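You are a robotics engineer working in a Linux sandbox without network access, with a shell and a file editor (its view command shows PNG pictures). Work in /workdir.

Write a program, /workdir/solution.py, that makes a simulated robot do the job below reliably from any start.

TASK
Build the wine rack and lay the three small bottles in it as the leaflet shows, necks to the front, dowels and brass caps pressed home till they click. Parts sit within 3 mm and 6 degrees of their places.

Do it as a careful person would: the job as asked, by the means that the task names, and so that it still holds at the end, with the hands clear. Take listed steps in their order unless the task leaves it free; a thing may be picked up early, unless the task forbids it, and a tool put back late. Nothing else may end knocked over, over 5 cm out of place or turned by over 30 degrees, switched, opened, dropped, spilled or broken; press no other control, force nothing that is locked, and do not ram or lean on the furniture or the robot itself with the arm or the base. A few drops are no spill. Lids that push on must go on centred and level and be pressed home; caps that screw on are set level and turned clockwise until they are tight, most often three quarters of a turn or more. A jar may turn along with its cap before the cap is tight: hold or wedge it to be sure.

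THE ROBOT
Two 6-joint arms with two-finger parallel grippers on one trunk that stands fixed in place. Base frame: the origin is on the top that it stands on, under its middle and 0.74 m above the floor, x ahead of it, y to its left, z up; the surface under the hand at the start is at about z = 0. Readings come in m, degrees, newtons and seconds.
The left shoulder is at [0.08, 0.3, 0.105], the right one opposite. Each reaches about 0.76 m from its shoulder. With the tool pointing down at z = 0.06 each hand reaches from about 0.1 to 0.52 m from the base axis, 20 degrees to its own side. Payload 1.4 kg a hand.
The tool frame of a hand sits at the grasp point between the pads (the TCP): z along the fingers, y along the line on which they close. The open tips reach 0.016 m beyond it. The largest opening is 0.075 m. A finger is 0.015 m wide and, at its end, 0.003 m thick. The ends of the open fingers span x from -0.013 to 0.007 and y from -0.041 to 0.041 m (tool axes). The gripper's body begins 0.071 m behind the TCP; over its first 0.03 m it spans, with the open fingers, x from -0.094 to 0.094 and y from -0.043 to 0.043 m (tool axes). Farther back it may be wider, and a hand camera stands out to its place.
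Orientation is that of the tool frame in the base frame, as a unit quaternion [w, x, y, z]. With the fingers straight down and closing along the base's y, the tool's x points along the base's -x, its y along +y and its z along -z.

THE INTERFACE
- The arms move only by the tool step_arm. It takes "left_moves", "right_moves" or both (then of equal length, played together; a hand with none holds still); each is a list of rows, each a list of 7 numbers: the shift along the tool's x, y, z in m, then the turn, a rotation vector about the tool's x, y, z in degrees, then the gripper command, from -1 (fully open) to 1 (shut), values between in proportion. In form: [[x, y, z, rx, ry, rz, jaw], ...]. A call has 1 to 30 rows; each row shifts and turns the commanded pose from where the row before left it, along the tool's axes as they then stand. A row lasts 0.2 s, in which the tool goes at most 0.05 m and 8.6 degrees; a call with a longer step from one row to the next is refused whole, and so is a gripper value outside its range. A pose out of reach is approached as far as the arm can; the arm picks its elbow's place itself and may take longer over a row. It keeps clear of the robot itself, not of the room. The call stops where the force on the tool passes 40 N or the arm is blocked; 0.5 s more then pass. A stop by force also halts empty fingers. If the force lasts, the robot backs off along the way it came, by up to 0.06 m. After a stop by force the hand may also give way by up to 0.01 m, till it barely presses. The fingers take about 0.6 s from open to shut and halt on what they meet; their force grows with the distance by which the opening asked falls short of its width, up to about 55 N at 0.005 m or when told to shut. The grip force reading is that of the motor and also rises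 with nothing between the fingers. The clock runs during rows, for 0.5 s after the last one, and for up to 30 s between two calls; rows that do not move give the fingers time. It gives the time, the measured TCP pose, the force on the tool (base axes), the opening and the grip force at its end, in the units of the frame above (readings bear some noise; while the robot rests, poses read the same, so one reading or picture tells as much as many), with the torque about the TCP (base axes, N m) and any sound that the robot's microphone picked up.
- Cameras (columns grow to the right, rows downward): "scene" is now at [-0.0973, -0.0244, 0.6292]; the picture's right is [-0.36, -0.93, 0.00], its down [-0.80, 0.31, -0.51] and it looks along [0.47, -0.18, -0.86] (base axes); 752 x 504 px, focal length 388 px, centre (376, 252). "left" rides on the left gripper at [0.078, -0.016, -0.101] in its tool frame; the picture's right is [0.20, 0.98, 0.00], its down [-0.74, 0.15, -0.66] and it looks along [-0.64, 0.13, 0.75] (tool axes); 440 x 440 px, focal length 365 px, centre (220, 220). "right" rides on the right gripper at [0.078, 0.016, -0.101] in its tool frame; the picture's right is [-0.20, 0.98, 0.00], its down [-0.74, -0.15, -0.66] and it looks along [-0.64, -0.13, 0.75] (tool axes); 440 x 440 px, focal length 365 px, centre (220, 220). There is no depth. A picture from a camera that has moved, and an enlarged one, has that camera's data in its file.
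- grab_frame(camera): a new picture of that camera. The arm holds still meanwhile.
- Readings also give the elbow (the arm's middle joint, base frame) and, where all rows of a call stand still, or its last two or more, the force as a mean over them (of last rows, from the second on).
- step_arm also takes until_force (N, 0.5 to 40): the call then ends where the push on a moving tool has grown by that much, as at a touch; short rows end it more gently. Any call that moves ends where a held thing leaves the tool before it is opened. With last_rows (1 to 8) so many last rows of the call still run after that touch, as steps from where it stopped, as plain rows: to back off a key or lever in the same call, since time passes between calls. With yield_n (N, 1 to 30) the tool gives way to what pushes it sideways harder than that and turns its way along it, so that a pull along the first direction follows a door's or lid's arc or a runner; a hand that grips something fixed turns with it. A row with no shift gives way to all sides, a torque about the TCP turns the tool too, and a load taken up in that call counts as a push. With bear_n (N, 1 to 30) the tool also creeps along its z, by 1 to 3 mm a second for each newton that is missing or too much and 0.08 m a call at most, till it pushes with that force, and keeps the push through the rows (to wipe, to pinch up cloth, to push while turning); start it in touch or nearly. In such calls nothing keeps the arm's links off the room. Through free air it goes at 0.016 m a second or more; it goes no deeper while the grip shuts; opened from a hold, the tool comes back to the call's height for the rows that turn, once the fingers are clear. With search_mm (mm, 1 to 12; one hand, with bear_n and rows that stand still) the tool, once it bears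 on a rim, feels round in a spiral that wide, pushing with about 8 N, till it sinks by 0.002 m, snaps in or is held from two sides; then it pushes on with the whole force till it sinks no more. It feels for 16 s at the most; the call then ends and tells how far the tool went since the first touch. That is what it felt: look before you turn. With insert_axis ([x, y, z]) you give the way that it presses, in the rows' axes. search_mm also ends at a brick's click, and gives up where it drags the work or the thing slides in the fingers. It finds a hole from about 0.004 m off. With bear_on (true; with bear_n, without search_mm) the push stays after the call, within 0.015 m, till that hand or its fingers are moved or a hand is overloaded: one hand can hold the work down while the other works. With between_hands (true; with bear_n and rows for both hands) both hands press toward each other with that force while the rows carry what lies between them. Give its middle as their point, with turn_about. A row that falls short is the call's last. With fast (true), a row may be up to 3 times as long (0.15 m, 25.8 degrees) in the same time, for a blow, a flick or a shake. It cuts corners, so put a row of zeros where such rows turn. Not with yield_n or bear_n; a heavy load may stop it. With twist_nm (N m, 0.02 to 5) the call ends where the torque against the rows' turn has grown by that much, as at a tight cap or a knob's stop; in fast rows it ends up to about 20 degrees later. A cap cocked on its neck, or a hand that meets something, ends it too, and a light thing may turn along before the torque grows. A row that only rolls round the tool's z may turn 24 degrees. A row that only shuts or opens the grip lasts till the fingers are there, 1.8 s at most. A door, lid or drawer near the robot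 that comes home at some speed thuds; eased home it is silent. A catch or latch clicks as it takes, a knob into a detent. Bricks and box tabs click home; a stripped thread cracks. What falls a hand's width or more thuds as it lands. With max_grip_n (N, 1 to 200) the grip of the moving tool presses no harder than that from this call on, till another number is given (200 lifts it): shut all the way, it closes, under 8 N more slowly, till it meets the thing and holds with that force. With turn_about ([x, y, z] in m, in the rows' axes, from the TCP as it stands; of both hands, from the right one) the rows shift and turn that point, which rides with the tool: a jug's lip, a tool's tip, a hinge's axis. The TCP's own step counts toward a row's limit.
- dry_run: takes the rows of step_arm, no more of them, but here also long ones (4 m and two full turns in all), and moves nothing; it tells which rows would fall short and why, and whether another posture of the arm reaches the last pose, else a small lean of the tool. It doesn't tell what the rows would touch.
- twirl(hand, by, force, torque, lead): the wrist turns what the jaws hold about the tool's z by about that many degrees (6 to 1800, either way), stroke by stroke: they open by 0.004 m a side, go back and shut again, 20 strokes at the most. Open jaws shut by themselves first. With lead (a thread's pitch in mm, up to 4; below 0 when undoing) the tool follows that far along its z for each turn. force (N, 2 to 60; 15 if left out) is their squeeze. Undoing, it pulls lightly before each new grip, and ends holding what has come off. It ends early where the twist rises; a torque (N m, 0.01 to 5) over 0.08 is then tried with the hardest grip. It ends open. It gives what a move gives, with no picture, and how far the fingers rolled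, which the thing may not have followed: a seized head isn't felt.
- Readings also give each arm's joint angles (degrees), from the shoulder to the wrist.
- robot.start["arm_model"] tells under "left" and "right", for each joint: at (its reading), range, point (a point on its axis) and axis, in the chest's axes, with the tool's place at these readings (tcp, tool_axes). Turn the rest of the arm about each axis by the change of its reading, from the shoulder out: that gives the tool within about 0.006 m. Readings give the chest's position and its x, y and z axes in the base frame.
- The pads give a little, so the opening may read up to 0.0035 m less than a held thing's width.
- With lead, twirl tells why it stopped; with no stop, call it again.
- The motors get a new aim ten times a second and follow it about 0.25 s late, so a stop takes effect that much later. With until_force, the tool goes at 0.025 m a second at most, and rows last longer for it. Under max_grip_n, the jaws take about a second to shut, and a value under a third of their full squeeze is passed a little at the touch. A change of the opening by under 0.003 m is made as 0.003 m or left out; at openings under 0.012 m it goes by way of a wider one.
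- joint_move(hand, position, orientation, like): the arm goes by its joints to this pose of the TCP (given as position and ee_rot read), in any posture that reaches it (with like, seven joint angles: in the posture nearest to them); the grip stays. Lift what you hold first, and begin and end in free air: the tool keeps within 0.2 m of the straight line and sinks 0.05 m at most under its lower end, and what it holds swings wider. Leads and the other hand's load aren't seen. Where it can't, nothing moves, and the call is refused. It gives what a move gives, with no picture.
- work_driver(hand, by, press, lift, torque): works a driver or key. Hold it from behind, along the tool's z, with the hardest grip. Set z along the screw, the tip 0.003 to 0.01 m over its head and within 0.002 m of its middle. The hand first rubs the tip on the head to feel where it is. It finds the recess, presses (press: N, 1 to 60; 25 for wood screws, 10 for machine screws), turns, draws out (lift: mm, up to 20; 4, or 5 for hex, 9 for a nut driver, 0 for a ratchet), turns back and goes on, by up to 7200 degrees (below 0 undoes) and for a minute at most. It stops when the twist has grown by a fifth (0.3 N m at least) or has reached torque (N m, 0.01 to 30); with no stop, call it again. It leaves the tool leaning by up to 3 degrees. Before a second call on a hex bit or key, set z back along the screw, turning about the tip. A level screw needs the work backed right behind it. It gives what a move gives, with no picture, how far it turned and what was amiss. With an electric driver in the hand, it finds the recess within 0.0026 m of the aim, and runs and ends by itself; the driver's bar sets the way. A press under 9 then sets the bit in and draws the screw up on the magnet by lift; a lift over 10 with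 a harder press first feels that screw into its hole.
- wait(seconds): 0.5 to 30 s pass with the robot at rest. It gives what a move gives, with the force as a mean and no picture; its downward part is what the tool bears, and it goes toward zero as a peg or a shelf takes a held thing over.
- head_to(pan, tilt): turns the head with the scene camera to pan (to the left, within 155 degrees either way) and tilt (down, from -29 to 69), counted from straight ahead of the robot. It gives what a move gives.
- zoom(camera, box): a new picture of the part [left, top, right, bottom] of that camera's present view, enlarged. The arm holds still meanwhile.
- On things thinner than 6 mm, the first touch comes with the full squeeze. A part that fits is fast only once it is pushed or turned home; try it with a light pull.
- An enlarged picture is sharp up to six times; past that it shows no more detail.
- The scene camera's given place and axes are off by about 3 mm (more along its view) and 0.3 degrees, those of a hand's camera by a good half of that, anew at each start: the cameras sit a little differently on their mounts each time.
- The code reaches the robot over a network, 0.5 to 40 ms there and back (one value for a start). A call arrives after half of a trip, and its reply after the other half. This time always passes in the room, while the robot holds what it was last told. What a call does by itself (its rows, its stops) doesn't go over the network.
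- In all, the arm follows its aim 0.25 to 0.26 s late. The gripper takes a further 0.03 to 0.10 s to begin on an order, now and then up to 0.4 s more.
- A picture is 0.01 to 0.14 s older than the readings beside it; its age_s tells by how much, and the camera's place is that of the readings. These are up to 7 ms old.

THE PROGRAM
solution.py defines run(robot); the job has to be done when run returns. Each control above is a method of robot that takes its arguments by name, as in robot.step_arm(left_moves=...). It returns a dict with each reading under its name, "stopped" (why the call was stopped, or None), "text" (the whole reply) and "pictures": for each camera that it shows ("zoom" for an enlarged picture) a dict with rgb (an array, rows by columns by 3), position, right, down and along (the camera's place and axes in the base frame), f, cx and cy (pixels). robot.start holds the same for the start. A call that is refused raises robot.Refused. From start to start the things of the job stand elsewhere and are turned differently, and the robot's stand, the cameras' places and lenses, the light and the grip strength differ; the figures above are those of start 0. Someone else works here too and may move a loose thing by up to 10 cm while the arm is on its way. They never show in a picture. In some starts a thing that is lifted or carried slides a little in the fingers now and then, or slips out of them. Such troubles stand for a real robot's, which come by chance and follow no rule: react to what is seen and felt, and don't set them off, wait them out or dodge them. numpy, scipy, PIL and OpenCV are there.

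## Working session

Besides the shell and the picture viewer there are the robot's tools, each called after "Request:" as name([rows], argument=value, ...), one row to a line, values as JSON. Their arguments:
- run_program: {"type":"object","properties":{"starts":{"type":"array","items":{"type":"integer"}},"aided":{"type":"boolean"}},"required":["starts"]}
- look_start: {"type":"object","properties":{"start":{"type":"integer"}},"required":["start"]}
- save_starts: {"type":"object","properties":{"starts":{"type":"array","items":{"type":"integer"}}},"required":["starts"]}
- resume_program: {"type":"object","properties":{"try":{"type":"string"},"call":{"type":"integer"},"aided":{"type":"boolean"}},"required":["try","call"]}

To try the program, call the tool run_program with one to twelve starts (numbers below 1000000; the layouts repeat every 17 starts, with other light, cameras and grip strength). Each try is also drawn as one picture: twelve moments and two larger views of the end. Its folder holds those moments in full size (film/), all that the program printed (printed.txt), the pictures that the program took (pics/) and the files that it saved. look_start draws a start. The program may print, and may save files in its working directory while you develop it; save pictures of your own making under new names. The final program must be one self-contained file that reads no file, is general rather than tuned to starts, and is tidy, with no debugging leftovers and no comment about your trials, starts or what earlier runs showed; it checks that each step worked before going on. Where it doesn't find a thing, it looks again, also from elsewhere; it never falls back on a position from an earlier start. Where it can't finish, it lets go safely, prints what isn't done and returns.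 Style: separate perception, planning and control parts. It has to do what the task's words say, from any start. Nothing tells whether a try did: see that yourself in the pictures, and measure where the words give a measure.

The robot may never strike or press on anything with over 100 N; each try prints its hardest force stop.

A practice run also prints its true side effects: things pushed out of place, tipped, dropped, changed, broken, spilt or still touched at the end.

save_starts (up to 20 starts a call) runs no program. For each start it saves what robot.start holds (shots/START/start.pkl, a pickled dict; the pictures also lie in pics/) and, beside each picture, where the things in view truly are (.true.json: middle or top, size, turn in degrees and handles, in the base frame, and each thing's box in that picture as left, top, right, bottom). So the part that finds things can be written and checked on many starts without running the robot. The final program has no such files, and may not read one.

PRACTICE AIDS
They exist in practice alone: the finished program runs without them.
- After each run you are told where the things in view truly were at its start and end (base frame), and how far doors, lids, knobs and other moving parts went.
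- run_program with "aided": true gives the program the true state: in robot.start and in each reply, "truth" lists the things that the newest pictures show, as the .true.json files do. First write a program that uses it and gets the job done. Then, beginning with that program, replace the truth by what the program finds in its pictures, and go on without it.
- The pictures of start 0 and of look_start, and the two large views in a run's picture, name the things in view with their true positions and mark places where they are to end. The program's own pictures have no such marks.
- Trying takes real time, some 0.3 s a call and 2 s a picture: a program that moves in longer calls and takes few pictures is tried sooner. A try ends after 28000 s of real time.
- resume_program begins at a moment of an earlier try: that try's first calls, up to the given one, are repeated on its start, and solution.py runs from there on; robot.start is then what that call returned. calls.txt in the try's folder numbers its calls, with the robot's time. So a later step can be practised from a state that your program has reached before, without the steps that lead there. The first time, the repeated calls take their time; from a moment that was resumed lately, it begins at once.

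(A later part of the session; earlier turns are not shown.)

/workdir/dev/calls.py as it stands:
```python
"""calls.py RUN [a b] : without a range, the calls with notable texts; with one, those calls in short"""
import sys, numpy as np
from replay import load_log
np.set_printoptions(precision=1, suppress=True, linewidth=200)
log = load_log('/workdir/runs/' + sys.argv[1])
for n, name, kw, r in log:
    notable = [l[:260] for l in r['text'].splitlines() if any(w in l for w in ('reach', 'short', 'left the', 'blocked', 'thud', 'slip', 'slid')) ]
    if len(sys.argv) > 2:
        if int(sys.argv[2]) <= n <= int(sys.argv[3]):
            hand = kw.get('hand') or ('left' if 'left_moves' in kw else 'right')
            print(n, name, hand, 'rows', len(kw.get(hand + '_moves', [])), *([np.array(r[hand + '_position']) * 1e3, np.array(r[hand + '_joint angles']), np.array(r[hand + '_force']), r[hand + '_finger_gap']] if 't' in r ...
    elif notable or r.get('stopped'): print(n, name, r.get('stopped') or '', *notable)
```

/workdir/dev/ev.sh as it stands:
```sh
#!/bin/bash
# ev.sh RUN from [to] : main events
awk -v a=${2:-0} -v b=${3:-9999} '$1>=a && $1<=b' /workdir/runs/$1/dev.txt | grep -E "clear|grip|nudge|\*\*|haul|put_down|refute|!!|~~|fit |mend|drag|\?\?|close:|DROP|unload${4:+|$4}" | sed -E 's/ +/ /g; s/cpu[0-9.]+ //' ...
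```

```bash
cd /workdir; cat src/80_skills.py
```

```text
# ======================================================================================
# Control: picking, carrying, fitting and dragging, each checked by look or feel
# ======================================================================================

class Skills:
    """What the hands can do with the parts."""

    def __init__(self, robot, bench):
        self.bench = bench
        self.arms = {hand: Arm(robot, hand, bench.linkages[hand]) for hand in SIDE}
        self.eyes = Eyes(robot, bench, self.arms)

    def travel(self, arm, angles, gap=None):
        """Takes an arm through free air to these angles, with the other one parked."""
        for other in self.arms.values():
            if other is not arm and np.abs(other.angles - PARKED[other.hand]).max() > 5 * DEG:
                self.go(other, PARKED[other.hand])
        self.go(arm, angles, gap)

    def go(self, arm, angles, gap=None):
        """Takes an arm to these angles; its fingers close up above the start, or open above the goal."""
        load = np.zeros((0, 3)) if arm.load is None else apply(arm.load.offset, arm.load.shape.skin)
        gap = arm.gap if gap is None else gap
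        legs = Planner(self.bench).way(arm.hand, arm.angles, angles, arm.gap, gap, load)
        if legs is None:
            raise Missed("no free way")
        arm.anchor()
        if abs(gap - arm.gap) > 2 * MM:
            first = 1 if gap < arm.gap else 2
            arm.sweep(legs[:first])
            arm.open(gap)
            legs = legs[first:]
        arm.sweep(legs)
        self.feel(arm)

    def feel(self, arm):
        """Checks that the fingers still hold their load."""
        if arm.load and abs(arm.gap - arm.width) > 3 * MM:
            part, arm.load, arm.weight = arm.load, None, 0.0
            self.bench.lose(part)
            raise Missed(f"the {part.kind} slipped out")

    def see(self, camera, parts=(), points=None, slide=None):
        """Takes in a picture, in which a load may have slid; it has to show these parts near where they were thought to be."""
        view = self.eyes.shot(camera, points)
        if camera in self.arms and self.arms[camera].load:
            self.feel(self.arms[camera])
            self.bench.refit(view, camera, self.arms[camera].load)
        support = self.bench.look(view, camera, slide)
        for part in parts:
            if support.get(part, 1) < SEEN:
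                support[part] = self.bench.refit(view, camera, part)
                self.expect(part, support[part] > SEEN)
        return support

    def expect(self, part, there):
        if not there:
            self.bench.refute(part)
            raise Missed(f"the {part.kind} is not where it was")

    def inspect(self, part):
        """Looks at a part with both hands' cameras, to tell whether it is there and at what height."""
        part.doubt(spread(3, 4), shift(*part.middle))
        looks = []
        for hand, arm in self.arms.items():
            if (angles := Planner(self.bench).outlook(hand, part.middle)) is not None:
                self.travel(arm, angles)
                looks.append(self.see(hand, [part]))
        looks.append(self.see("scene", points=apply(part.pose, part.shape.skin)))
        best = max((support[part] for support in looks if part in support), default=1)
        self.expect(part, best > 0.55 and not self.bench.overlaps(part))

    def approach(self, part, hold, closely):
        """Brings the open fingers over a part, looks, and lines them up if room is tight; gives the tool's pose for the hold."""
        arm, tips, local = self.arms[hold.hand], np.array([(0, 0, 15 * MM)]), inv(part.pose) @ hold.tool
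        self.travel(arm, arm.reach(above(hold.tool, hold.grasp.hover)), hold.opening)
        self.see(arm.hand, [part])
        if closely:
            clear = max(apply(part.pose, part.shape.skin)[:, 2].max() + 6 * MM - apply(part.pose @ local, tips)[0, 2], 10 * MM)
            arm.glide(above(part.pose @ local, min(clear, hold.grasp.hover)))
            self.see(arm.hand, [part])
            arm.aim(part.pose @ local, tips, 1 * MM, False, 3)
        return part.pose @ local

    def nudge(self, part, hold, way):
        """Pushes a lying part over the ground with the fingertips."""
        arm, start = self.arms[hold.hand], self.approach(part, hold, True)
        arm.arrive(start, 1.5 * MM)
        self.bench.lose(part)
        self.bench.stale = True
        arm.glide(shift(*way) @ start, 0.03, free=False)
        arm.glide(shift(*-6 * MM * unit(way)) @ arm.tool, free=False)
        self.rise(arm)

    def grip(self, part, hold):
        """Closes a hand on a part."""
        part.reframe(hold.pose)
        arm, grasp = self.arms[hold.hand], hold.grasp.tool
        goal = self.approach(part, hold, hold.slack < 6 * MM)
        arm.arrive(goal, 1.5 * MM)
        if norm(arm.tool[:3, 3] - goal[:3, 3]) > 4 * MM:
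            raise Missed(f"the fingers did not get down to the {part.kind}")
        arm.close(200)
        if not -4.5 * MM < arm.gap - hold.grasp.width < 2.5 * MM:
            arm.open(hold.opening)
            self.bench.refute(part)
            raise Missed(f"the fingers missed the {part.kind}")
        off = untwist(inv(arm.tool) @ goal) * (1, 0, 1, 0, 1, 0)
        part.attach(arm.linkage, arm.tool @ twist(off) @ inv(grasp), spread([0.6, 0.3, 0.5], [0.7, 1.5, 1]), arm.tool)
        arm.load, arm.width = part, arm.gap
        return arm

    def pick(self, part, hold):
        arm = self.grip(part, hold)
        self.bench.vacate(part)
        part.state, arm.weight = "held", BOTTLE_WEIGHT * (part.kind in BOTTLES)
        self.rise(arm)
        self.see(arm.hand)
        return arm

    def bring(self, arm, goals, height, shown=()):
        """Carries the load to that height above the best of the goal poses, where a look has to show some parts; gives the hold."""
        part = arm.load
        for _ in range(3):
            before, planner = part.offset, Planner(self.bench, part)
            grasp = Grasp(inv(before), arm.width / MM + 1.5, 0)
            hold = planner.hold(arm.hand, grasp, [T for goal in goals for T in variants(part.kind, goal)])
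            if hold is None:
                raise Missed(f"the {part.kind} cannot be set down as it is held")
            self.travel(arm, arm.reach(above(hold.tool, max(height, HOVER))))
            self.see(arm.hand, shown)
            if norm(apply(before, part.shape.skin) - apply(part.offset, part.shape.skin)).max() < 6 * MM:
                break
        return hold

    def release(self, arm, opening):
        """Opens the fingers on the load; gives its pose."""
        arm.weight = 0.0
        arm.relax()
        part, T = arm.load, arm.load.pose
        arm.open(opening)
        part.attach(None, T, spread(2, 2))
        part.state, arm.load = "loose" if part.state == "held" else part.state, None
        return T

    def rise(self, arm):
        """Lifts a hand straight up, as far as the arm and the rest of the robot allow."""
        room = partial(Planner(self.bench).own_room, arm.hand, gap=arm.gap)
        for height in (HOVER, 0.6 * HOVER, 0.3 * HOVER):
            angles = arm.linkage.solve(above(arm.tool, height))
            if joint_room(angles) > 0 and room(angles) > min(room(arm.angles), 0) - 3 * MM:
                return arm.glide(above(arm.tool, height), 0.08)

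    def lower(self, arm, T, give):
        """Lowers the load till it rests at T."""
        for _ in range(3):
            arm.glide(above(T, -give) @ inv(arm.load.offset), 0.02, free=False)
            if arm.load.pose[2, 3] < T[2, 3] + 0.7 * MM:
                break

    def put_down(self, arm, goals):
        """Sets the load down at one of these poses."""
        part, hold = arm.load, self.bring(arm, goals, 0)
        arm.glide(above(hold.pose, 5 * MM) @ inv(part.offset))
        self.lower(arm, hold.pose, 0.8 * MM)
        self.release(arm, hold.opening)
        tipped = abs(arm.tool[2, 1]) > 0.5
        self.bench.set_down(part, hold.pose, shifts=5 if tipped else 2)
        if tipped:
            arm.glide(arm.tool @ shift(z=-30 * MM), 0.04, free=False)
        self.rise(arm)
        self.see(arm.hand, [part])

    def unload(self, arm):
        """Lowers the load onto whatever is below it, and lets it go there."""
        part, hand = arm.load, np.r_[finger_skin(arm.gap), HAND_SKIN[arm.hand]]
        room = Planner(self.bench, part).relief.over(np.r_[apply(part.pose, part.shape.skin), apply(arm.tool, hand)], 1)
        with suppress(Missed):
            arm.glide(above(arm.tool, -max(room, 0)), 0.04, free=False)
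        self.release(arm, arm.gap + 10 * MM)
        self.bench.lose(part)
        self.rise(arm)

    def entry(self, place, spin):
        """The pose in which a part just meets the plinth's hole or its pegs' tops."""
        home = self.bench.plinth.pose @ place.local @ spin
        if not place.pegs:
            return above(home, 12 * MM)
        tops = np.array([apply(peg.part.pose, peg.part.shape.length * EZ) for peg in place.pegs])
        swing = wrap(bearing(tops[1] - tops[0]) - bearing(home[:3, 0]), np.pi) if len(tops) > 1 else 0
        return pose(rot(EZ, swing) @ home[:3, :3], tops.mean(0))

    def fit(self, arm, place):
        """Puts the load in its place in the rack."""
        part, plinth = arm.load, self.bench.plinth
        home = plinth.pose @ place.local
        rise = 14 * MM if part.kind in BOTTLES else self.entry(place, np.eye(4))[2, 3] - home[2, 3]
        hold = self.bring(arm, [home], rise + 15 * MM, [plinth, part])
        spin = inv(home) @ hold.pose
        if part.kind in BOTTLES:
            self.lay(arm, place, spin)
        else:
            self.thread(arm, place, spin)
        self.bench.fill(place, part)
        with self.letting_go(arm, place, hold):
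            self.seat(arm, place, spin)

    def mend(self, place, hold):
        """Sets a part right that sits poorly in its place."""
        arm = self.grip(place.part, hold)
        with self.letting_go(arm, place, hold):
            self.true_up(arm, place)
            self.seat(arm, place, self.spin(place))

    @contextmanager
    def letting_go(self, arm, place, hold):
        """Leaves the load in the rack, come what may, and looks how it sits."""
        part = arm.load
        try:
            yield
        finally:
            if arm.load:
                self.bench.leave(place, self.release(arm, hold.opening))
                self.rise(arm)
        self.see(arm.hand, [part, self.bench.plinth])

    def spin(self, place):
        """The turn that takes a place's frame to the one in which its part is held."""
        home = self.bench.plinth.pose @ place.local
        if place.kind in RAILS:
            return turn(EZ, np.pi * (home[:3, 0] @ place.part.pose[:3, 0] < 0))
        return turn(EZ, bearing((inv(home) @ place.part.pose)[:3, 0]))

    def true_up(self, arm, place):
        """Moves a part that is in its place within its play, till it is square."""
        for _ in range(2):
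            self.see(arm.hand, [place.part])
            home = self.bench.plinth.pose @ place.local @ self.spin(place)
            home[2, 3] = place.part.pose[2, 3] + 2 * MM * (place.kind in BOTTLES)
            arm.arrive(home @ inv(place.part.offset), 0.6 * MM, False)

    def lay(self, arm, place, spin):
        """Lines a bottle up just above its notches."""
        part, plinth = arm.load, self.bench.plinth
        ends = apply(part.offset, [(0, 0, 35 * MM), (0, 0, 155 * MM)])
        arm.glide(above(plinth.pose @ place.local @ spin, 12 * MM) @ inv(part.offset), 0.04)
        self.see(arm.hand, [part])
        self.see("scene", points=apply(part.pose, part.shape.skin))
        arm.glide(above(plinth.pose @ place.local @ spin, 5 * MM) @ inv(part.offset), 0.04)
        arm.aim(plinth.pose @ place.local @ spin @ inv(part.offset), ends, 1 * MM, False, 3)

    def thread(self, arm, place, spin):
        """Gets the load's holes over their pegs, or a dowel into its hole."""
        def tool(height):
            return shift(*aside) @ above(self.entry(place, spin), height) @ inv(part.offset)

        def depth():
            return self.entry(place, spin)[2, 3] - apply(part.pose, place.mouths)[:, 2].max()

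        part = arm.load
        for attempt in range(8):
            aside = 1.0 * MM * (attempt > 1) * rot(EZ, 2.4 * attempt) @ EX
            arm.glide(tool(6 * MM), 0.05)
            if depth() > -3 * MM:
                arm.glide(tool(7 * MM), 0.05)
            if attempt % 2 == 0:
                spots = apply(self.entry(place, spin), np.r_[place.mouths - 10 * MM * EZ, place.mouths + 25 * MM * EZ])
                self.see(arm.hand, [part, *(peg.part for peg in place.pegs)], spots)
                self.see("scene", points=spots)
            drop, _ = arm.aim(tool(-0.5 * MM), apply(part.offset, place.mouths), 0.6 * MM)
            arm.land(drop, 5.5 * MM)
            for force in (3, 7):
                if 1 * MM < depth() < 4.5 * MM:
                    arm.push(above(arm.tool, -3 * MM), part.offset[:3, 3], force)
            if depth() > 4.5 * MM:
                return
            if len(place.mouths) == 1 and depth() < 2 * MM:
                support, top = (place.pegs[0].part, place.pegs[0].part.shape.length) if place.pegs else (self.bench.plinth, 16 * MM)
                self.bench.touch(part, place.mouths[0], support, top - 0.5 * MM)
            arm.glide(above(arm.tool, 5 * MM))
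        raise Missed(f"the {part.kind} does not go in")

    def seat(self, arm, place, spin):
        """Slides the load down, and presses it home if it is to click."""
        part, home = arm.load, self.bench.plinth.pose @ place.local @ spin
        if part.kind in BOTTLES:
            return self.lower(arm, home, 1.5 * MM)
        if place.kind in ("post", "cap") or place.pegs and not place.mends:
            entry = self.entry(place, spin)
            home = above(entry, home[2, 3] - entry[2, 3])
        tool, foot, arm.clicked = home @ inv(part.offset), part.offset[:3, 3], part.clicked
        if not place.clicks:
            arm.glide(above(tool, -0.5 * MM), 0.04, free=False)
        for force in (5, 11, 17, 24, 31) if place.clicks else (2, 5, 9):
            if arm.clicked if place.clicks else part.pose[2, 3] - home[2, 3] < 1.2 * MM:
                break
            arm.push(tool, foot, force)
        part.clicked = arm.clicked

    def drag(self, place, hold, target):
        """Drags the plinth to a level pose by a rail that is on it, or only to its middle by a dowel, about which it swivels."""
        plinth, arm = self.bench.plinth, self.grip(place.part, hold)
        with self.letting_go(arm, place, hold):
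            for _ in range(12):
                start, pivot = plinth.pose, place.part.pose[:3, 3] if place.clicks else plinth.pose[:3, 3]
                way, swing = (target - start)[:3, 3] * (1, 1, 0), wrap(bearing(target[:3, 0]) - bearing(start[:3, 0]))
                if norm(way) < 8 * MM and abs(swing) < 3 * DEG or norm(way) < 20 * MM and place.clicks:
                    break
                swing = np.clip(swing, -24 * DEG, 24 * DEG) * (norm(way) < 25 * MM)
                way *= min(1, 0.05 / norm(way))
                effort = DRAG / np.hypot(norm(way), DRAG_RADIUS * swing)
                held, goal = inv(arm.tool) @ start, shift(*way) @ start @ turn(EZ, swing * (not place.clicks))
                wrench = np.r_[effort * way, 0, 0, effort * DRAG_RADIUS ** 2 * swing * (not place.clicks)]
                arm.haul(goal @ inv(held), apply(inv(arm.tool), pivot), wrench, 0.05)
                arm.relax()
                self.feel(arm)
                lever, now = pivot - start[:3, 3], arm.tool @ held
                now = about(now[:3, 3] + lever, np.cross(lever, way)[2] / (DRAG_RADIUS ** 2 + lever @ lever)) @ now
                plinth.attach(None, level(*now[:2, 3], 0, bearing(now[:3, 0])), spread([4, 4, 0.1], [0.03, 0.03, 3]))
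                for part in self.bench.known():
                    if part.parent is plinth:
                        part.doubt(spread(0.3, 1))
                self.see("scene", [plinth], apply(plinth.pose, plinth.shape.skin), [plinth])
            self.true_up(arm, place)
```

```bash
cd /workdir; cat src/90_job.py
```

```text
# ======================================================================================
# The job
# ======================================================================================

# Tool poses (x, y, z in m, heading and lean in degrees) from which the hands' cameras overlook the bench
OUTLOOKS = {"right": [(0.27, -0.12, 0.15, 50, 15), (0.24, -0.03, 0.16, 75, 30), (0.27, -0.26, 0.15, -30, 12)],
            "left": [(0.24, 0.2, 0.16, -30, 15), (0.32, 0.2, 0.16, -85, 15)]}


class Job:
    """Decides what to do next from the state of the bench, and mends what goes wrong."""
    MOST_STEPS, MOST_TROUBLES, MOST_DRAGS = 120, 10, 6

    def __init__(self, robot):
        self.bench = Bench()
        self.skills = Skills(robot, self.bench)
        self.arms, self.eyes = self.skills.arms, self.skills.eyes
        self.tried, self.misses, self.inspected = {part: [] for part in self.bench.parts}, Counter(), set()
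        self.drags, self.troubles, self.calibrated, self.pushed = 0, 0, False, np.zeros(3)
        self.mishaps = (Missed, robot.Refused, np.linalg.LinAlgError)

    def park(self):
        for arm in sorted(self.arms.values(), key=lambda arm: -np.abs(arm.angles - PARKED[arm.hand]).max()):
            if np.abs(arm.angles - PARKED[arm.hand]).max() > 5 * DEG:
                self.skills.go(arm, PARKED[arm.hand])

    def survey(self):
        """Finds all parts with the scene camera, with the arms out of its way."""
        self.park()
        self.arms["right"].sweep([ASIDE])
        view = self.eyes.mosaic()
        self.bench.review(view, "scene", insist=self.troubles > 2)
        self.inspected.clear()
        self.arms["right"].sweep([[ASIDE[0], PARKED["right"]]])

    def tour(self):
        """Looks the bench over with the hands' cameras, which also shows how far the arms are off their readings."""
        for hand, outlooks in OUTLOOKS.items():
            arm = self.arms[hand]
            for *point, heading, lean in outlooks:
                T = shift(*point) @ tool_turn(heading * DEG, lean * DEG)
                self.skills.travel(arm, arm.reach(Planner(self.bench).clear_of_all(hand, T)))
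                view = self.eyes.shot(hand)
                for part, support in self.bench.look(view, hand).items():
                    if support < GONE:
                        self.bench.refute(part)
                self.bench.search(view, hand, 1.3 if self.calibrated else 1.0)
        self.calibrated = True

    def facing(self):
        """The plinth's pose for building: between the boards, with its front to the robot."""
        boards, now = [board.pose for board in self.bench.known(*BOARDS)], self.bench.plinth.pose
        if len(boards) < 2:
            return level(*now[:2, 3], 0, -np.pi / 2)
        x, y = np.mean([T[:2, 3] for T in boards], 0)
        return level(x - 0.04, y, 0, np.mean([bearing(T[:, 0]) for T in boards]) - np.pi / 2)

    def carry(self, part, goals, place=None):
        """Makes the next move of a part's route to one of the goal poses; tells whether there is a route."""
        if part.toppled and part not in self.inspected:
            self.inspected.add(part)
            self.skills.inspect(part)
        planner = Planner(self.bench, part)
        if place and part.kind in RAILS and not part.upright:
            goals, place = planner.tipping_places(), None
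        _, start, end, last = planner.route(goals, place is not None, self.tried[part])
        if start is None:
            return False
        self.tried[part].append((start.hand, start.grasp))
        self.misses[part] += 1
        arm = self.skills.pick(part, start)
        del self.misses[part]
        if last and place:
            self.skills.fit(arm, place)
        else:
            self.skills.put_down(arm, [end.pose])
        return True

    def clear(self, part, keep_out=()):
        """Moves a loose part out of these circles and away from where the plinth is and is to be."""
        keep_out = [*keep_out, *((T[:3, 3], 0.175) for T in (self.bench.plinth.pose, self.facing()))]
        planner = Planner(self.bench, part)
        return self.carry(part, planner.resting_places(part.middle, planner.stances()[0], 8, keep_out))

    def loose(self, *kinds):
        return [part for part in self.bench.known(*kinds) if part.state == "loose" and part.kind not in ["plinth", *FIXTURES]]

    def adopt(self):
        """Takes on a loose part that is found in a free place."""
        for place in self.bench.free_places():
            for part in self.loose(place.kind):
                aside, up = place.error(inv(self.bench.plinth.pose) @ part.pose)
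                if aside < 5 * MM and up < 9 * MM:
                    part.attach(self.bench.plinth, part.pose, spread(1, 1))
                    self.bench.fill(place, part)
                    return True
        return False

    def flaw(self, place):
        """What is amiss with the part in a place, if anything."""
        aside, up = place.error(inv(self.bench.plinth.pose) @ place.part.pose)
        if place.clicks and not place.part.clicked:
            return "did not click"
        if place.clicks and place.part.state == "built in":
            return None
        if up > 2.4 * MM:
            return "is not fully down"
        return "is not square" if aside > (2.2 if place.local[2, 3] < 20 * MM or place.kind in BOTTLES else 4) * MM else None

    def fitted(self, *kinds):
        return [place for place in chain(*self.bench.steps) if place.part and place.part.state == "fitted" and (not kinds or place.kind in kinds)]

    def mend(self):
        for place in self.fitted():
            if place.mends < 2 and self.flaw(place):
                place.mends += 1
                if hold := Planner(self.bench, place.part).purchase():
                    self.skills.mend(place, hold)
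                    return True
        return False

    def make_room(self):
        """Clears the plinth's surroundings and drags it to where the arms work well and its front faces the robot."""
        plinth, places, target = self.bench.plinth, self.bench.free_places(), self.facing()
        now, kinds = plinth.pose, [place.kind for place in places]
        far, askew = norm(now[:2, 3] - target[:2, 3]) > 35 * MM, abs(bearing((inv(target) @ now)[:, 0])) > 10 * DEG
        cramped = far and any(place.kind == "dowel" and cramped_spot((now @ place.local)[:3, 3]) for place in places)
        due = (far or askew) and self.drags < self.MOST_DRAGS and not any(place.part for place in self.bench.steps[2])
        course = drag_course(now, target if due else now)
        for part in self.loose():
            skin = apply(part.pose, part.shape.skin)
            near = min(plinth.shape.distance(apply(inv(T), skin)).min() for T in course) < 8 * MM
            if near and (part.kind not in kinds or cramped) and self.clear(part):
                return True
        if cramped:
            course = drag_course(now, shift(*(target - now)[:3, 3]) @ now)[:3]
        for place in self.fitted(*(["dowel"] if cramped else RAILS)) if due else ():
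            self.drags += 1
            if hold := Planner(self.bench, place.part).handle(course):
                self.skills.drag(place, hold, target)
                return True
        return False

    def build(self):
        """Takes a part to a free place, or else moves something that keeps it from being taken."""
        plinth, places = self.bench.plinth, self.bench.free_places()
        for part in self.loose(*(place.kind for place in places)):
            if self.misses[part] > 2 and self.misses.pop(part) and self.work_free(part):
                return True
        if places[0].kind in ("dowel", "post", "cap"):
            places.sort(key=lambda place: -norm((plinth.pose @ place.local)[:2, 3] - (0.06, -0.3)))
        for place in places:
            home = plinth.pose @ place.local
            for part in sorted(self.loose(place.kind), key=lambda part: (not part.upright, norm(part.middle - home[:3, 3]))):
                if self.carry(part, [home], place):
                    return True
        return any(self.work_free(part) for part in self.loose(*(place.kind for place in places)))

    def work_free(self, part):
        """Makes room for the fingers at a part, by moving a neighbour or by pushing the part itself."""
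        def gap(other):
            return other.shape.distance(apply(inv(other.pose) @ part.pose, part.shape.skin)).min()

        def clear(other):
            return self.clear(other, [(part.middle, part.shape.reach + 0.11)])

        neighbours = sorted((other for other in self.loose() if other is not part and gap(other) < 70 * MM), key=gap)
        neighbours.sort(key=lambda other: not Planner(self.bench, part, [other]).holds(part.pose))
        if any(map(clear, neighbours)):
            return True
        if (part.toppled or part.kind in RAILS) and (push := Planner(self.bench, part).nudge(self.pushed)):
            hold, self.pushed = push
            self.skills.nudge(part, hold, self.pushed)
            return True
        return False

    def advance(self):
        """Does the next piece of work; tells whether there was any."""
        bench = self.bench
        if bench.stale:
            self.survey()
        if not self.calibrated:
            self.tour()
            return True
        needed = ["plinth"] + [place.kind for place in bench.free_places()]
        if bench.lost("plinth") or bench.lost(*needed) and not self.loose(*needed):
            self.tour()
            if bench.lost("plinth") or not self.loose(*needed):
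                raise Missed(f"the {bench.lost(*needed)[0].kind} is nowhere to be seen")
        if self.adopt() or self.mend() or bench.free_places() and (self.make_room() or self.build()):
            return True
        if bench.free_places():
            raise Missed(f"there is no way to fit the {bench.free_places()[0].kind}")
        return False

    def free_hands(self):
        """Lifts the hands off what they were at, and sets down what they hold."""
        for arm in self.arms.values():
            if np.abs(arm.angles - PARKED[arm.hand]).max() > 5 * DEG:
                arm.relax()
                with suppress(Missed):
                    self.skills.feel(arm)
                with suppress(Missed):
                    self.skills.rise(arm)
            for _ in range(2):
                if part := arm.load:
                    planner = Planner(self.bench, part)
                    goals = [T for stance in planner.stances() for T in planner.resting_places(part.middle, stance, 16)]
                    with suppress(Missed):
                        self.skills.put_down(arm, goals)
            if arm.load:
                self.skills.unload(arm)

    def work(self):
        """Goes on till a last survey shows nothing more to do, or too many troubles come in a row."""
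        checked = False
        for _ in range(self.MOST_STEPS):
            try:
                if self.troubles:
                    self.free_hands()
                busy, self.troubles = self.advance(), 0
                if checked and not busy:
                    return
                checked = not busy
                self.bench.stale |= checked
            except self.mishaps as trouble:
                print(f"Trouble: {trouble}.")
                self.troubles, self.bench.stale = self.troubles + 1, True
                if self.troubles == self.MOST_TROUBLES:
                    break
        for step in (self.free_hands, self.park):
            with suppress(*self.mishaps):
                step()

    def report(self):
        for place in chain(*self.bench.steps):
            if flaw := self.flaw(place) if place.part else "is not in its place":
                print(f"Not done: a {place.kind} {flaw}.")


def run(robot):
    job = Job(robot)
    job.work()
    job.report()
```

```bash
cd /workdir; cat dev/hooks.py; dev/ev.sh 030_start262 440 640
```

```text
# ---------------- development hooks ----------------
import pickle, time, os, sys, traceback, functools, glob
np.set_printoptions(precision=1, suppress=True, linewidth=200)
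NAMES = {'limestone plinth': 'plinth', 'two bottle back rail': 'low back rail', 'two bottle neck rail': 'low neck rail', 'one bottle back rail': 'top back rail', 'one bottle neck rail': 'top neck rail', 'brass post cap': 'cap', 'rack post': 'post', 'beech dowel': 'dowel', 'small rose bottle': 'rose', 'small merlot bottle': 'merlot', 'small chardonnay bottle': 'chardonnay'}
class Dev:
    n = 0; t = 0; troubles = 0; robot = None; depth = 0; pics = 0; truth = []; log = None; job = None; heard = []
def say(*a):
    if Dev.log is None: Dev.log = open('dev.txt', 'a')
    print('%d %.0fs' % (Dev.n, Dev.t), ' ' * Dev.depth, *a, file=Dev.log); Dev.log.flush()
class Proxy:
    def __getattr__(self, name):
        if name.startswith('__'): raise AttributeError(name)
        if name in ('start', 'Refused'): return getattr(Dev.robot, name)
        def call(**kw):
            r = getattr(Dev.robot, name)(**kw)
            Dev.n += 1; Dev.t = r.get('t', Dev.t); Dev.last = r if 't' in r else Dev.last
            if r.get('truth'): Dev.truth = r['truth']
            for l in r['text'].splitlines():
                if l.startswith('heard'): say('!!', l)
            if r.get('stopped'): say('!! stopped', r['stopped'])
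            s = dict(r); s['pictures'] = {c: {k: v for k, v in p.items() if k != 'rgb'} for c, p in r.get('pictures', {}).items()}
            with open('log.pkl', 'ab') as f: pickle.dump((Dev.n, name, kw, s), f)
            return r
        return call
def pname(p): return p.kind.replace(' rail', '').replace(' ', '_') + (str([q for q in Dev.job.bench.parts if q.kind == p.kind].index(p)) if p.kind in ('dowel', 'post', 'cap') else '')
def short(a):
    if isinstance(a, Part): return pname(a) + str(np.round(a.middle * 1e3).astype(int))
    if isinstance(a, Hold): return 'hold(%s lean %d x %d z %d slack %.0f cost %.1f head %d roll %d)' % (a.hand, np.degrees(np.arctan2(a.grasp.tool[0, 2], -a.grasp.tool[2, 2])), a.grasp.tool[0, 3] * 1e3, a.grasp.tool[2, 3] * 1e3, a.slack * 1e3, a.cost, np.degrees(bearing(-a.tool[:, 0])), np.degrees(a.tool[2, 1]))
    if isinstance(a, Arm): return a.hand
    if isinstance(a, Place): return 'place(%s %d %d)' % (a.kind, a.local[0, 3] * 1e3, a.local[1, 3] * 1e3)
    return ''
def trace(cls, name, after=None, quiet=False):
    f = getattr(cls, name)
    @functools.wraps(f)
    def g(self, *a, **k):
        if not quiet: say(name, *map(short, a))
        Dev.depth += 1
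        try: r = f(self, *a, **k)
        except Missed as e:
            if not getattr(e, 'said', 0): say('** ', e); e.said = 1; Dev.troubles += 1
            raise
        finally: Dev.depth -= 1
        if after: say(' ' + name + ':', after(self, r, *a, **k))
        return r
    setattr(cls, name, g)
def rel(p):
    pl = Dev.job.bench.plinth; T = inv(pl.pose) @ p.pose
    return '%s at %s ax %s' % (pname(p), T[:3, 3] * 1e3, np.degrees(T[:2, 2]) if p.kind not in BOTTLES else np.degrees(T[[0, 2], 2])) + (' yaw %.1f' % np.degrees(wrap(bearing(T[:, 0]), np.pi)) if p.kind in RAILS else '')
def terr(p):
    c = [q for q in Dev.truth if NAMES.get(q['name']) == p.kind and norm(p.middle - q['centre']) < .02]
    return 'err %s' % ((p.middle - min(c, key=lambda q: norm(p.middle - q['centre']))['centre']) * 1e3) if c else ''
def state(arm):
    return 'F %s gap %.1f ' % (np.array(Dev.last[arm.hand + '_force']), arm.gap * 1e3) + (rel(arm.load) + ' ' + terr(arm.load) if arm.load else 'tool %s' % (arm.tool[:3, 3] * 1e3))
def inhand(arm):
    T = inv(arm.load.offset); return 'inhand %s lean %.1f roll %.1f' % (T[:3, 3] * 1e3, np.degrees(np.arctan2(T[0, 2], -T[2, 2])), np.degrees(T[1, 2]))
_look = Bench.look
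def look(self, view, camera, slide=None):
    before = {p: p.middle for p in self.known()}; t = time.process_time()
    if Dev.keep: pickle.dump((self, camera, slide, View(view.rgb, view.f, view.c, view.T)), open('look%03d.pkl' % Dev.n, 'wb'))
    s = _look(self, view, camera, slide); t = time.process_time() - t
    out = []
    for p, v in s.items():
        if p.kind == 'finger':
            if v < .5: out.append('fin %.2f' % v)
        elif p.state == 'held' or v < .6 or norm(p.middle - before[p]) > .001 or len(s) < 6:
            out.append('%s %.2f' % (pname(p), v) + (' d%s' % ((p.middle - before[p]) * 1e3) if norm(p.middle - before[p]) > .0005 else ''))
    say('look', camera, 'f%d n%d cpu%.1f' % (view.f, len(s), t), '|'.join(out))
    im = view.rgb.copy(); back = inv(self.cameras[camera].pose)
    parts = self.known() + (self.linkages[camera].fingers if camera in SIDE else [])
    cov = [(a, back @ b, c) for a, b, c in self.covers(camera, parts)]; Ms = [(p.shape, back @ p.pose, 0.) for p in parts]
    for i, (sh, M, _) in enumerate(Ms):
        P = apply(M, sh.skin)
        if not (view.inside(view.pixels(P)) & (P[:, 2] > .02)).any(): continue
        X, D, W = visible_edges(view, sh, M, Ms[:i] + Ms[i + 1:] + cov, 4)
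        for u in np.round(project_edges(view, M, X, D)[0]).astype(int): im[u[1], u[0]] = (0, 255, 255)
    cv2.imwrite('v%03d.jpg' % Dev.n, im[..., ::-1], [cv2.IMWRITE_JPEG_QUALITY, 93, cv2.IMWRITE_JPEG_SAMPLING_FACTOR, cv2.IMWRITE_JPEG_SAMPLING_FACTOR_444])
    return s
Bench.look = look
def errors(job):
    out = []
    for q in Dev.truth:
        c = job.bench.known(NAMES.get(q['name'], '?'))
        if c:
            p = min(c, key=lambda p: norm(p.middle - q['centre'])); e = (p.middle - q['centre']) * 1e3
            if norm(e) > 4: out.append('%s %s' % (pname(p), e))
    return ' '.join(out)
for n in ('grip', 'unload', 'put_down', 'thread', 'drag', 'lay', 'mend', 'nudge'): trace(Skills, n)
trace(Skills, 'true_up', lambda s, r, arm, *a: state(arm), True)
trace(Bench, 'refute'); trace(Skills, 'inspect', lambda s, r, p: short(p) + ' ' + terr(p))
trace(Job, 'clear')
trace(Skills, 'fit', lambda s, r, arm, place: rel(place.part) + ' ' + terr(place.part) + ' plinth ' + terr(s.bench.plinth) if place.part else 'NOT PLACED')
trace(Skills, 'seat', lambda s, r, arm, *a: state(arm), True)
_refit = Bench.refit
def refit(self, view, camera, part):
    before = part.pose; r = _refit(self, view, camera, part); d = untwist(inv(before) @ part.pose)
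    if norm(d) > 1e-9 or part.state != 'held': say('~~ refit', pname(part), part.state, '%.2f' % r, (part.pose - before)[:3, 3] * 1e3, np.degrees(d[3:]))
    return r
Bench.refit = refit
_see = Skills.see
def see(self, camera, *a, **k):
    try: return _see(self, camera, *a, **k)
    finally:
        if camera in SIDE and self.arms[camera].load: say('  ' + inhand(self.arms[camera]), terr(self.arms[camera].load))
Skills.see = see
trace(Skills, 'see', None, True); trace(Skills, 'go', None, True); trace(Skills, 'pick', None, True)
trace(Arm, 'close', lambda s, r, *a: state(s), True)
trace(Arm, 'land', lambda s, r, *a: state(s), True)
trace(Arm, 'push', lambda s, r, *a: '%.0f ' % a[2] + state(s), True)
trace(Arm, 'haul', lambda s, r, T, *a: 'miss %s %.1fdeg ' % ((T[:3, 3] - s.tool[:3, 3]) * 1e3, np.degrees(untwist(T @ inv(s.tool))[5])) + state(s), True)
trace(Arm, 'aim', lambda s, r, *a, **k: 'off %.1f ' % (r[1] * 1e3) + state(s), True)
trace(Job, 'survey', lambda s, r: 'lost %s ' % [p.kind for p in s.bench.lost()] + errors(s))
trace(Job, 'tour', lambda s, r: ' '.join('%s off %s cam %s' % (h, np.degrees(s.bench.belief.mean[s.bench.linkages[h].offsets]), s.bench.belief.mean[s.bench.cameras[h].block][:3] * 1e3) for h in SIDE))
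trace(Job, 'free_hands')
_advance = Job.advance
class Stop(Exception): pass
def advance(self):
    tried, self.tried, mishaps, self.mishaps = self.tried, {}, self.mishaps, None
    for v in self.eyes.lenses.values(): v.cache = {}; v.__dict__.pop('tone', None)
    with open('state%03d.pkl' % Dev.n, 'wb') as f: pickle.dump({'job': self, 'n': Dev.n}, f)
    self.tried, self.mishaps = tried, mishaps
    done = sum(bool(p.part) for s in self.bench.steps for p in s)
    say('== advance', done, 'cpu %.0f' % time.process_time(), errors(self))
    if done >= CFG.get('stop', 99) or Dev.troubles >= CFG.get('troubles', 99): raise Stop()
    for p in self.fitted():
        if self.flaw(p) and p.mends < 2: say('?? flaw', self.flaw(p), rel(p.part), terr(p.part))
    return _advance(self)
Job.advance = advance
_sweep = Arm.sweep
def sweep(self, legs, *a, **k):
    """drop test: opens the jaws part way along a carry"""
    drops = CFG.get('drops')
    if drops and self.load and self.load.state == 'held':
        if not hasattr(Dev, 'rng'):
            Dev.rng = np.random.default_rng(int(abs(Dev.robot.start['pictures']['scene']['position'][0]) * 1e7)); Dev.plan = {kinds: n for kinds, n in drops}
        for kinds in Dev.plan:
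            if any(s in self.load.kind for s in kinds.split()) and Dev.plan[kinds] > 0 and Dev.rng.random() < .6:
                Dev.plan[kinds] -= 1; follow = self.follow
                def cut(path, **kw):
                    del self.follow; n = max(2, int(len(path) * Dev.rng.uniform(.15, .95))); cmds = self.lead(path)
                    say('DROP', short(self.load), 'at', apply(self.linkage.at(path[n - 1]) @ self.load.offset, self.load.shape.middle) * 1e3)
                    self.send(cmds + cmds[-1:], [self.jaw] * max(n - 1, 1) + [jaw_for(self.width + .02)] * (len(cmds) + 1 - max(n - 1, 1)))
                self.follow = cut; break
    return _sweep(self, legs, *a, **k)
Arm.sweep = sweep
trace(Job, 'advance', None, True)
class Unp(pickle.Unpickler):
    def find_class(self, m, n): return globals()[n] if n in globals() and isinstance(globals()[n], type) and not m.startswith(('numpy', 'scipy')) else super().find_class(m, n)
_run = run
def run(robot):
    Dev.robot, Dev.last, Dev.keep = robot, robot.start, CFG.get('keep')
    pickle.dump(dict(robot.start), open('start.pkl', 'wb'))
    if __name__ not in sys.modules or not hasattr(sys.modules[__name__], 'Job'):
        import types; m = types.ModuleType(__name__); m.__dict__.update(globals()); sys.modules[__name__] = m
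    try:
        if robot.start.get('t', 1) > 0 and 'resume' in CFG:
            d = Unp(open(CFG['resume'], 'rb')).load(); job = Dev.job = d['job']; Dev.n = d['n']
            job.tried = {p: [] for p in job.bench.parts}; job.mishaps = (Missed, robot.Refused)
            for p in job.bench.parts: p.shape = SHAPES[p.kind]
            for l in job.bench.linkages.values(): l.barred = getattr(l, 'barred', [])
            if 'exec' in CFG: exec(CFG['exec'], globals(), {'job': job})
            job.work(); job.report()
        else:
            init = Job.__init__
            def hooked(self, r): Dev.job = self; init(self, r)
            Job.__init__ = hooked
            _run(Proxy())
    except Stop: pass
    except Exception: say(traceback.format_exc()); print(traceback.format_exc()[-600:])
    job = Dev.job
    print('done', sum(bool(p.part) for s in job.bench.steps for p in s), 'troubles', Dev.troubles, 't', Dev.t, 'cpu %.0f' % time.process_time(), 'MB', __import__('resource').getrusage(0).ru_maxrss // 1024)
441 668s put_down left 
476 712s grip dowel1[165 -58 6] hold(left lean -90 x 10 z 38 slack 9 cost 2.8 head -90 roll 0)
483 732s ** the fingers did not get down to the dowel
508 765s grip dowel1[165 -58 6] hold(right lean 90 x -10 z 38 slack 9 cost 4.0 head 89 roll 0)
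514 779s close: F [-2.5 -7.5 0.5] gap 10.4 tool [164.1 -44.5 16.5]
516 781s put_down right 
527 792s grip dowel1[149 -86 6] hold(left lean -46 x 10 z 38 slack 9 cost 3.7 head -89 roll 0)
534 809s !! stopped stopped in row 6 (left hand): the force on the tool passed its limit at 40 N (the readings are from after the stop); the commanded pose is n
534 809s ** stopped in row 6 (left hand): the force on the tool passed its limit at 40 N (the readings are from after the stop); the commanded pose is now the m
552 824s ** the arm fell short
554 826s ** no free way
555 830s ** no free way
556 834s ** no free way
557 839s ** no free way
558 843s ** no free way
559 847s ** no free way
560 851s ** no free way
561 856s ** no free way
562 860s ** no free way
```

```bash
cd /workdir; awk '$1>=260 && $1<=330' runs/030_start262/dev.txt | cut -c1-220 | head -70; echo ....; awk '$1>=505 && $1<=556' runs/030_start262/dev.txt | cut -c1-220
```

```text
262 372s    look scene f1000 n23 cpu0.2 post3 0.55 d[ 0.3  0.9 -0.1]|dowel1 0.95 d[ 0.2 -1.  -0.3]
263 377s    survey: lost [] plinth [ 4.2 -4.1  0.3] post1 [ 5.6 -2.7 -0.9] post0 [ 5.3 -2.8 -0.9] post2 [ 5.2 -2.6 -0.9] post3 [ 4.3 -4.  -0.7] low_back [ 5.1 -3.2 -0.1] low_neck [ 5.3 -3.3 -0.2] top_back [ 5.2 -3.5 -0. 
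263 377s   inspect dowel1[166 -28   6]
266 383s     look left f364 n5 cpu0.2 parts_board 0.66|plinth 0.85|dowel1 0.91 d[ 0.1 -0.8 -0. ]
272 395s     look right f364 n7 cpu0.2 parts_board 0.59
273 395s     look scene f2284 n1 cpu0.0 dowel2 0.90
273 395s    inspect: dowel1[166 -29   6] 
273 395s    grip dowel1[166 -29   6] hold(right lean -52 x 10 z 38 slack 9 cost 1.7 head 89 roll 0)
276 402s      look right f364 n13 cpu0.1 
278 404s     **  the fingers did not get down to the dowel
278 404s  free_hands
280 407s   == advance 2 cpu 68 plinth [ 4.4 -4.2  0.4] post1 [ 5.6 -2.7 -0.9] post0 [ 5.3 -2.8 -0.9] post2 [ 5.2 -2.6 -0.8] post3 [ 4.2 -4.  -0.7] low_back [ 5.1 -3.2 -0.1] low_neck [ 5.3 -3.3 -0.2] top_back [ 5.2 -3.4 -
280 407s   survey
294 417s    look scene f1000 n23 cpu0.2 
296 422s    survey: lost [] plinth [ 4.2 -4.1  0.4] post1 [ 5.5 -2.7 -0.9] post0 [ 5.2 -2.8 -0.9] post2 [ 5.2 -2.6 -0.8] post3 [ 4.4 -3.3 -0.7] low_back [ 5.1 -3.2 -0.1] low_neck [ 5.3 -3.3 -0.2] top_back [ 5.2 -3.5  0. 
296 422s   inspect dowel1[166 -29   6]
299 428s     look left f364 n5 cpu0.2 parts_board 0.68|plinth 0.85|dowel1 0.90 d[ 0.1 -0.6 -0.1]
304 438s     look right f364 n8 cpu0.2 
305 438s     look scene f2284 n1 cpu0.0 dowel2 0.90
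305 438s    inspect: dowel1[166 -29   6] 
305 438s    grip dowel1[166 -29   6] hold(left lean -52 x 10 z 38 slack 9 cost 3.2 head -90 roll 0)
310 452s      look left f364 n12 cpu0.1 parts_board 0.55|rose 0.46|cap2 0.46
312 455s     **  the fingers did not get down to the dowel
312 455s  free_hands
314 458s   == advance 2 cpu 73 plinth [ 4.2 -4.1  0.4] post1 [ 5.5 -2.7 -0.9] post0 [ 5.3 -2.8 -0.9] post2 [ 5.2 -2.6 -0.8] post3 [ 4.4 -3.3 -0.7] low_back [ 5.1 -3.2 -0.1] low_neck [ 5.3 -3.3 -0.2] top_back [ 5.2 -3.5 -
314 458s   survey
327 468s    look scene f1000 n23 cpu0.2 
328 472s    survey: lost [] plinth [ 4.2 -4.1  0.4] post1 [ 5.5 -2.7 -0.9] post0 [ 5.2 -2.8 -0.9] post2 [ 5.2 -2.6 -0.8] post3 [ 4.5 -3.2 -0.7] low_back [ 5.1 -3.2 -0.1] low_neck [ 5.3 -3.3 -0.1] top_back [ 5.2 -3.5 -0. 
328 472s   inspect dowel1[166 -29   6]
....
507 765s     look right f364 n6 cpu0.2 parts_board 0.58
508 765s     look scene f2284 n0 cpu0.0 
508 765s    inspect: dowel1[165 -58   6] 
508 765s    grip dowel1[165 -58   6] hold(right lean 90 x -10 z 38 slack 9 cost 4.0 head 89 roll 0)
511 775s      look right f364 n8 cpu0.1 parts_board 0.39
514 779s      close: F [-2.5 -7.5  0.5] gap 10.4 tool [164.1 -44.5  16.5]
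516 781s     look right f364 n7 cpu0.1 parts_board 0.42|dowel1 0.88 d[0.2 1.2 0.4]
516 781s       inhand [-10.2   0.   36.2] lean 88.8 roll 0.0 
516 781s   put_down right 
519 783s     look right f364 n6 cpu0.1 parts_board 0.39|dowel1 0.89
519 783s       inhand [-10.2   0.   36.1] lean 88.7 roll 0.0 
527 792s     look right f364 n7 cpu0.3 parts_board 0.35|dowel1 0.94 d[-0.8 -0.7 -0. ]
527 792s   == advance 2 cpu 150 plinth [ 4.3 -3.8  0.4] post1 [ 5.6 -2.4 -0.9] post0 [ 5.4 -2.5 -0.8] post2 [ 5.3 -2.3 -0.7] post3 [ 4.6 -2.8 -0.8] low_back [ 5.4 -3.  -0. ] low_neck [ 5.4 -3.  -0.1] top_back [ 5.3 -3.3 
527 792s    grip dowel1[149 -86   6] hold(left lean -46 x 10 z 38 slack 9 cost 3.7 head -89 roll 0)
533 808s      look left f364 n9 cpu0.1 bottle_board 0.55
534 809s     !! stopped stopped in row 6 (left hand): the force on the tool passed its limit at 40 N (the readings are from after the stop); the commanded pose is now the measured one
534 809s     **  stopped in row 6 (left hand): the force on the tool passed its limit at 40 N (the readings are from after the stop); the commanded pose is now the measured one
534 809s  free_hands
537 812s   == advance 2 cpu 154 plinth [ 4.2 -3.8  0.4] post1 [ 5.6 -2.4 -0.9] post0 [ 5.4 -2.5 -0.8] post2 [ 5.3 -2.3 -0.7] post3 [ 4.6 -2.8 -0.8] low_back [ 5.4 -3.1 -0. ] low_neck [ 5.4 -3.  -0.1] top_back [ 5.3 -3.3 
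537 812s   survey
551 823s    look scene f1000 n23 cpu0.2 
552 824s    **  the arm fell short
552 824s  free_hands
554 826s   == advance 2 cpu 155 plinth [ 4.3 -3.8  0.4] post1 [ 5.6 -2.4 -0.9] post0 [ 5.3 -2.5 -0.9] post2 [ 5.3 -2.3 -0.7] post3 [ 4.6 -2.8 -0.8] low_back [ 5.2 -3.  -0. ] low_neck [ 5.4 -3.  -0.1] top_back [ 5.3 -3.3 
554 826s   survey
554 826s     **  no free way
554 826s  free_hands
555 830s   == advance 2 cpu 158 plinth [ 4.3 -3.8  0.4] post1 [ 5.6 -2.4 -0.9] post0 [ 5.3 -2.5 -0.9] post2 [ 5.3 -2.3 -0.7] post3 [ 4.6 -2.8 -0.8] low_back [ 5.2 -3.  -0. ] low_neck [ 5.4 -3.  -0.1] top_back [ 5.3 -3.3 
555 830s   survey
555 830s     **  no free way
555 830s  free_hands
556 834s   == advance 2 cpu 162 plinth [ 4.3 -3.8  0.4] post1 [ 5.6 -2.4 -0.9] post0 [ 5.3 -2.5 -0.9] post2 [ 5.3 -2.3 -0.7] post3 [ 4.6 -2.8 -0.8] low_back [ 5.2 -3.  -0. ] low_neck [ 5.4 -3.  -0.1] top_back [ 5.3 -3.3 
556 834s   survey
556 834s     **  no free way
556 834s  free_hands
```

```bash
cd /workdir/dev; python calls.py 030_start262 527 556; python calls.py 030_start262 476 484
```

```text
527 grab_frame right rows 0 
528 joint_move right rows 0 [150.1 -79.6  64.8] [ 70.4   6.2   0.  112.4  64.4  89.1 -18. ] [ 0.3  0.6 -3.5] 0.0294 
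529 step_arm right rows 21 [ 324.8 -456.2  246.1] [-29.9 -10.2   0.   89.9  64.8  91.2   0.1] [-0.5  0.7 -5.2] 0.0294 
530 step_arm right rows 1 [ 324.8 -456.3  246.2] [-29.9 -10.2   0.   89.9  64.8  91.2   0.1] [ 0.5  1.3 -5.3] 0.0294 
531 joint_move left rows 0 [274.8 404.6 222.9] [-25.4 -20.3   0.  100.4  70.6  90.8  -0.2] [ 4.7 -1.1  4.7] 0.0302 
532 step_arm left rows 21 [149.  -64.8  60.8] [ 71.9  -0.6   0.  128.3  10.5  77.  -11.4] [ 1.5 -0.6  4. ] 0.0302 
533 grab_frame right rows 0 
534 step_arm left rows 6 [146.6 -60.3  16.5] [ 72.    4.5   0.  133.6   1.8  77.1 -11.2] [-0.4  0.4  1.3] 0.0302 stopped in row 6 (left hand): the force on the tool passed its limit at 40 N (the readings are from after the stop); the commanded pose is now the measured one
535 joint_move left rows 0 [147.1 -60.2  16.6] [ 71.9   4.4   0.  133.6   1.8  77.1 -11.2] [ 0.3 -1.4 -0.1] 0.0302 
536 step_arm left rows 2 [147.1 -60.2  16.6] [ 71.9   4.4   0.  133.6   1.8  77.1 -11.2] [ 1.  -1.2  0.1] 0.0302 
537 step_arm left rows 5 [151.9 -58.2  60.8] [ 71.1  -0.8   0.  127.4  13.4  76.9 -11.4] [-1.9 -0.6 -5.5] 0.0302 
538 joint_move left rows 0 [151.9 -58.1  61. ] [ 71.1  -0.8   0.  127.4  13.5  76.9 -11.4] [-1.  -0.4 -5.1] 0.0302 
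539 step_arm left rows 21 [281.  402.  224.5] [-25.2 -19.7   0.   99.9  70.   89.4   0.2] [-0.9 -2.  -6.6] 0.0302 
540 step_arm right rows 18 [  14.5 -839.7  146.9] [-94.5  55.1   0.   20.2  74.4  91.    0.1] [ 1.   9.6 -2.6] 0.0294 
541 step_arm right rows 1 [  14.4 -840.1  146.8] [-94.5  56.2   0.   17.9  75.6  91.    0.1] [-0.1  5.6 -0.8] 0.0294 
542 grab_frame right rows 0 
543 zoom right rows 0 
544 zoom right rows 0 
545 zoom right rows 0 
546 zoom right rows 0 
547 zoom right rows 0 
548 zoom right rows 0 
549 zoom right rows 0 
550 zoom right rows 0 
551 zoom right rows 0 
552 step_arm right rows 19 [  14.9 -839.8  147.7] [-94.4  56.3   0.   17.6  75.7  91.1   0.1] [-0.6 -4.4 -0.8] 0.0294  right hand out of reach, approached as far as the arm can: row 1 (row 1: the arm can't take that pose from this posture; short by 0.011 m and 1.0 degrees)
553 joint_move right rows 0 [  14.4 -839.7  147.4] [-94.5  56.3   0.   17.7  75.7  91.1   0.1] [ 0.3  1.3 -0.9] 0.0294 
554 step_arm right rows 2 [  14.4 -839.7  147.4] [-94.5  56.3   0.   17.7  75.7  91.1   0.1] [-0.7  1.1  0.4] 0.0294 
555 step_arm right rows 2 [  14.1 -839.9  148. ] [-94.5  56.3   0.   17.6  75.7  91.1   0.1] [-0.5 -2.2  0.6] 0.0294 
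556 step_arm right rows 2 [  14.  -839.3  144.4] [-94.5  56.3   0.   18.3  75.5  91.1   0.1] [-0.2 -5.   0.8] 0.0294 
476 zoom right rows 0 
477 joint_move right rows 0 [160.4 -67.6  41. ] [ 65.2  -2.4   0.  125.5  45.   87.9   0.3] [ 1.9 -2.   1.9] 0.03 
478 step_arm right rows 20 [ 323.6 -453.4  247.7] [-29.8 -10.3   0.   89.6  65.5  90.8   0. ] [ 0.6  1.4 -5.3] 0.03 
479 joint_move left rows 0 [275.1 405.8 222.1] [-25.6 -20.3   0.  100.6  70.3  90.8  -0.5] [ 3.3 -0.7  0.6] 0.0302 
480 step_arm left rows 21 [163.2 -35.   63.9] [ 74.   28.5   0.   82.8  69.4  88.4 -15.5] [-1.4  8.8 -1.4] 0.0302 
481 grab_frame right rows 0 
482 step_arm left rows 6 [161.1 -29.7  20.9] [ 74.2  30.7   0.   89.7  61.8  88.6 -15.5] [ 1.4 -0.7  6.4] 0.0302 
483 step_arm left rows 2 [161.1 -30.5  20.9] [ 74.2  30.7   0.   89.7  61.7  88.7 -15. ] [-1.4  8.4  1.5] 0.0302 
484 step_arm left rows 2 [162.2 -29.8  21.5] [ 74.1  30.7   0.   89.7  61.8  88.7 -15.2] [-0.2  0.1  0.9] 0.0302 
```

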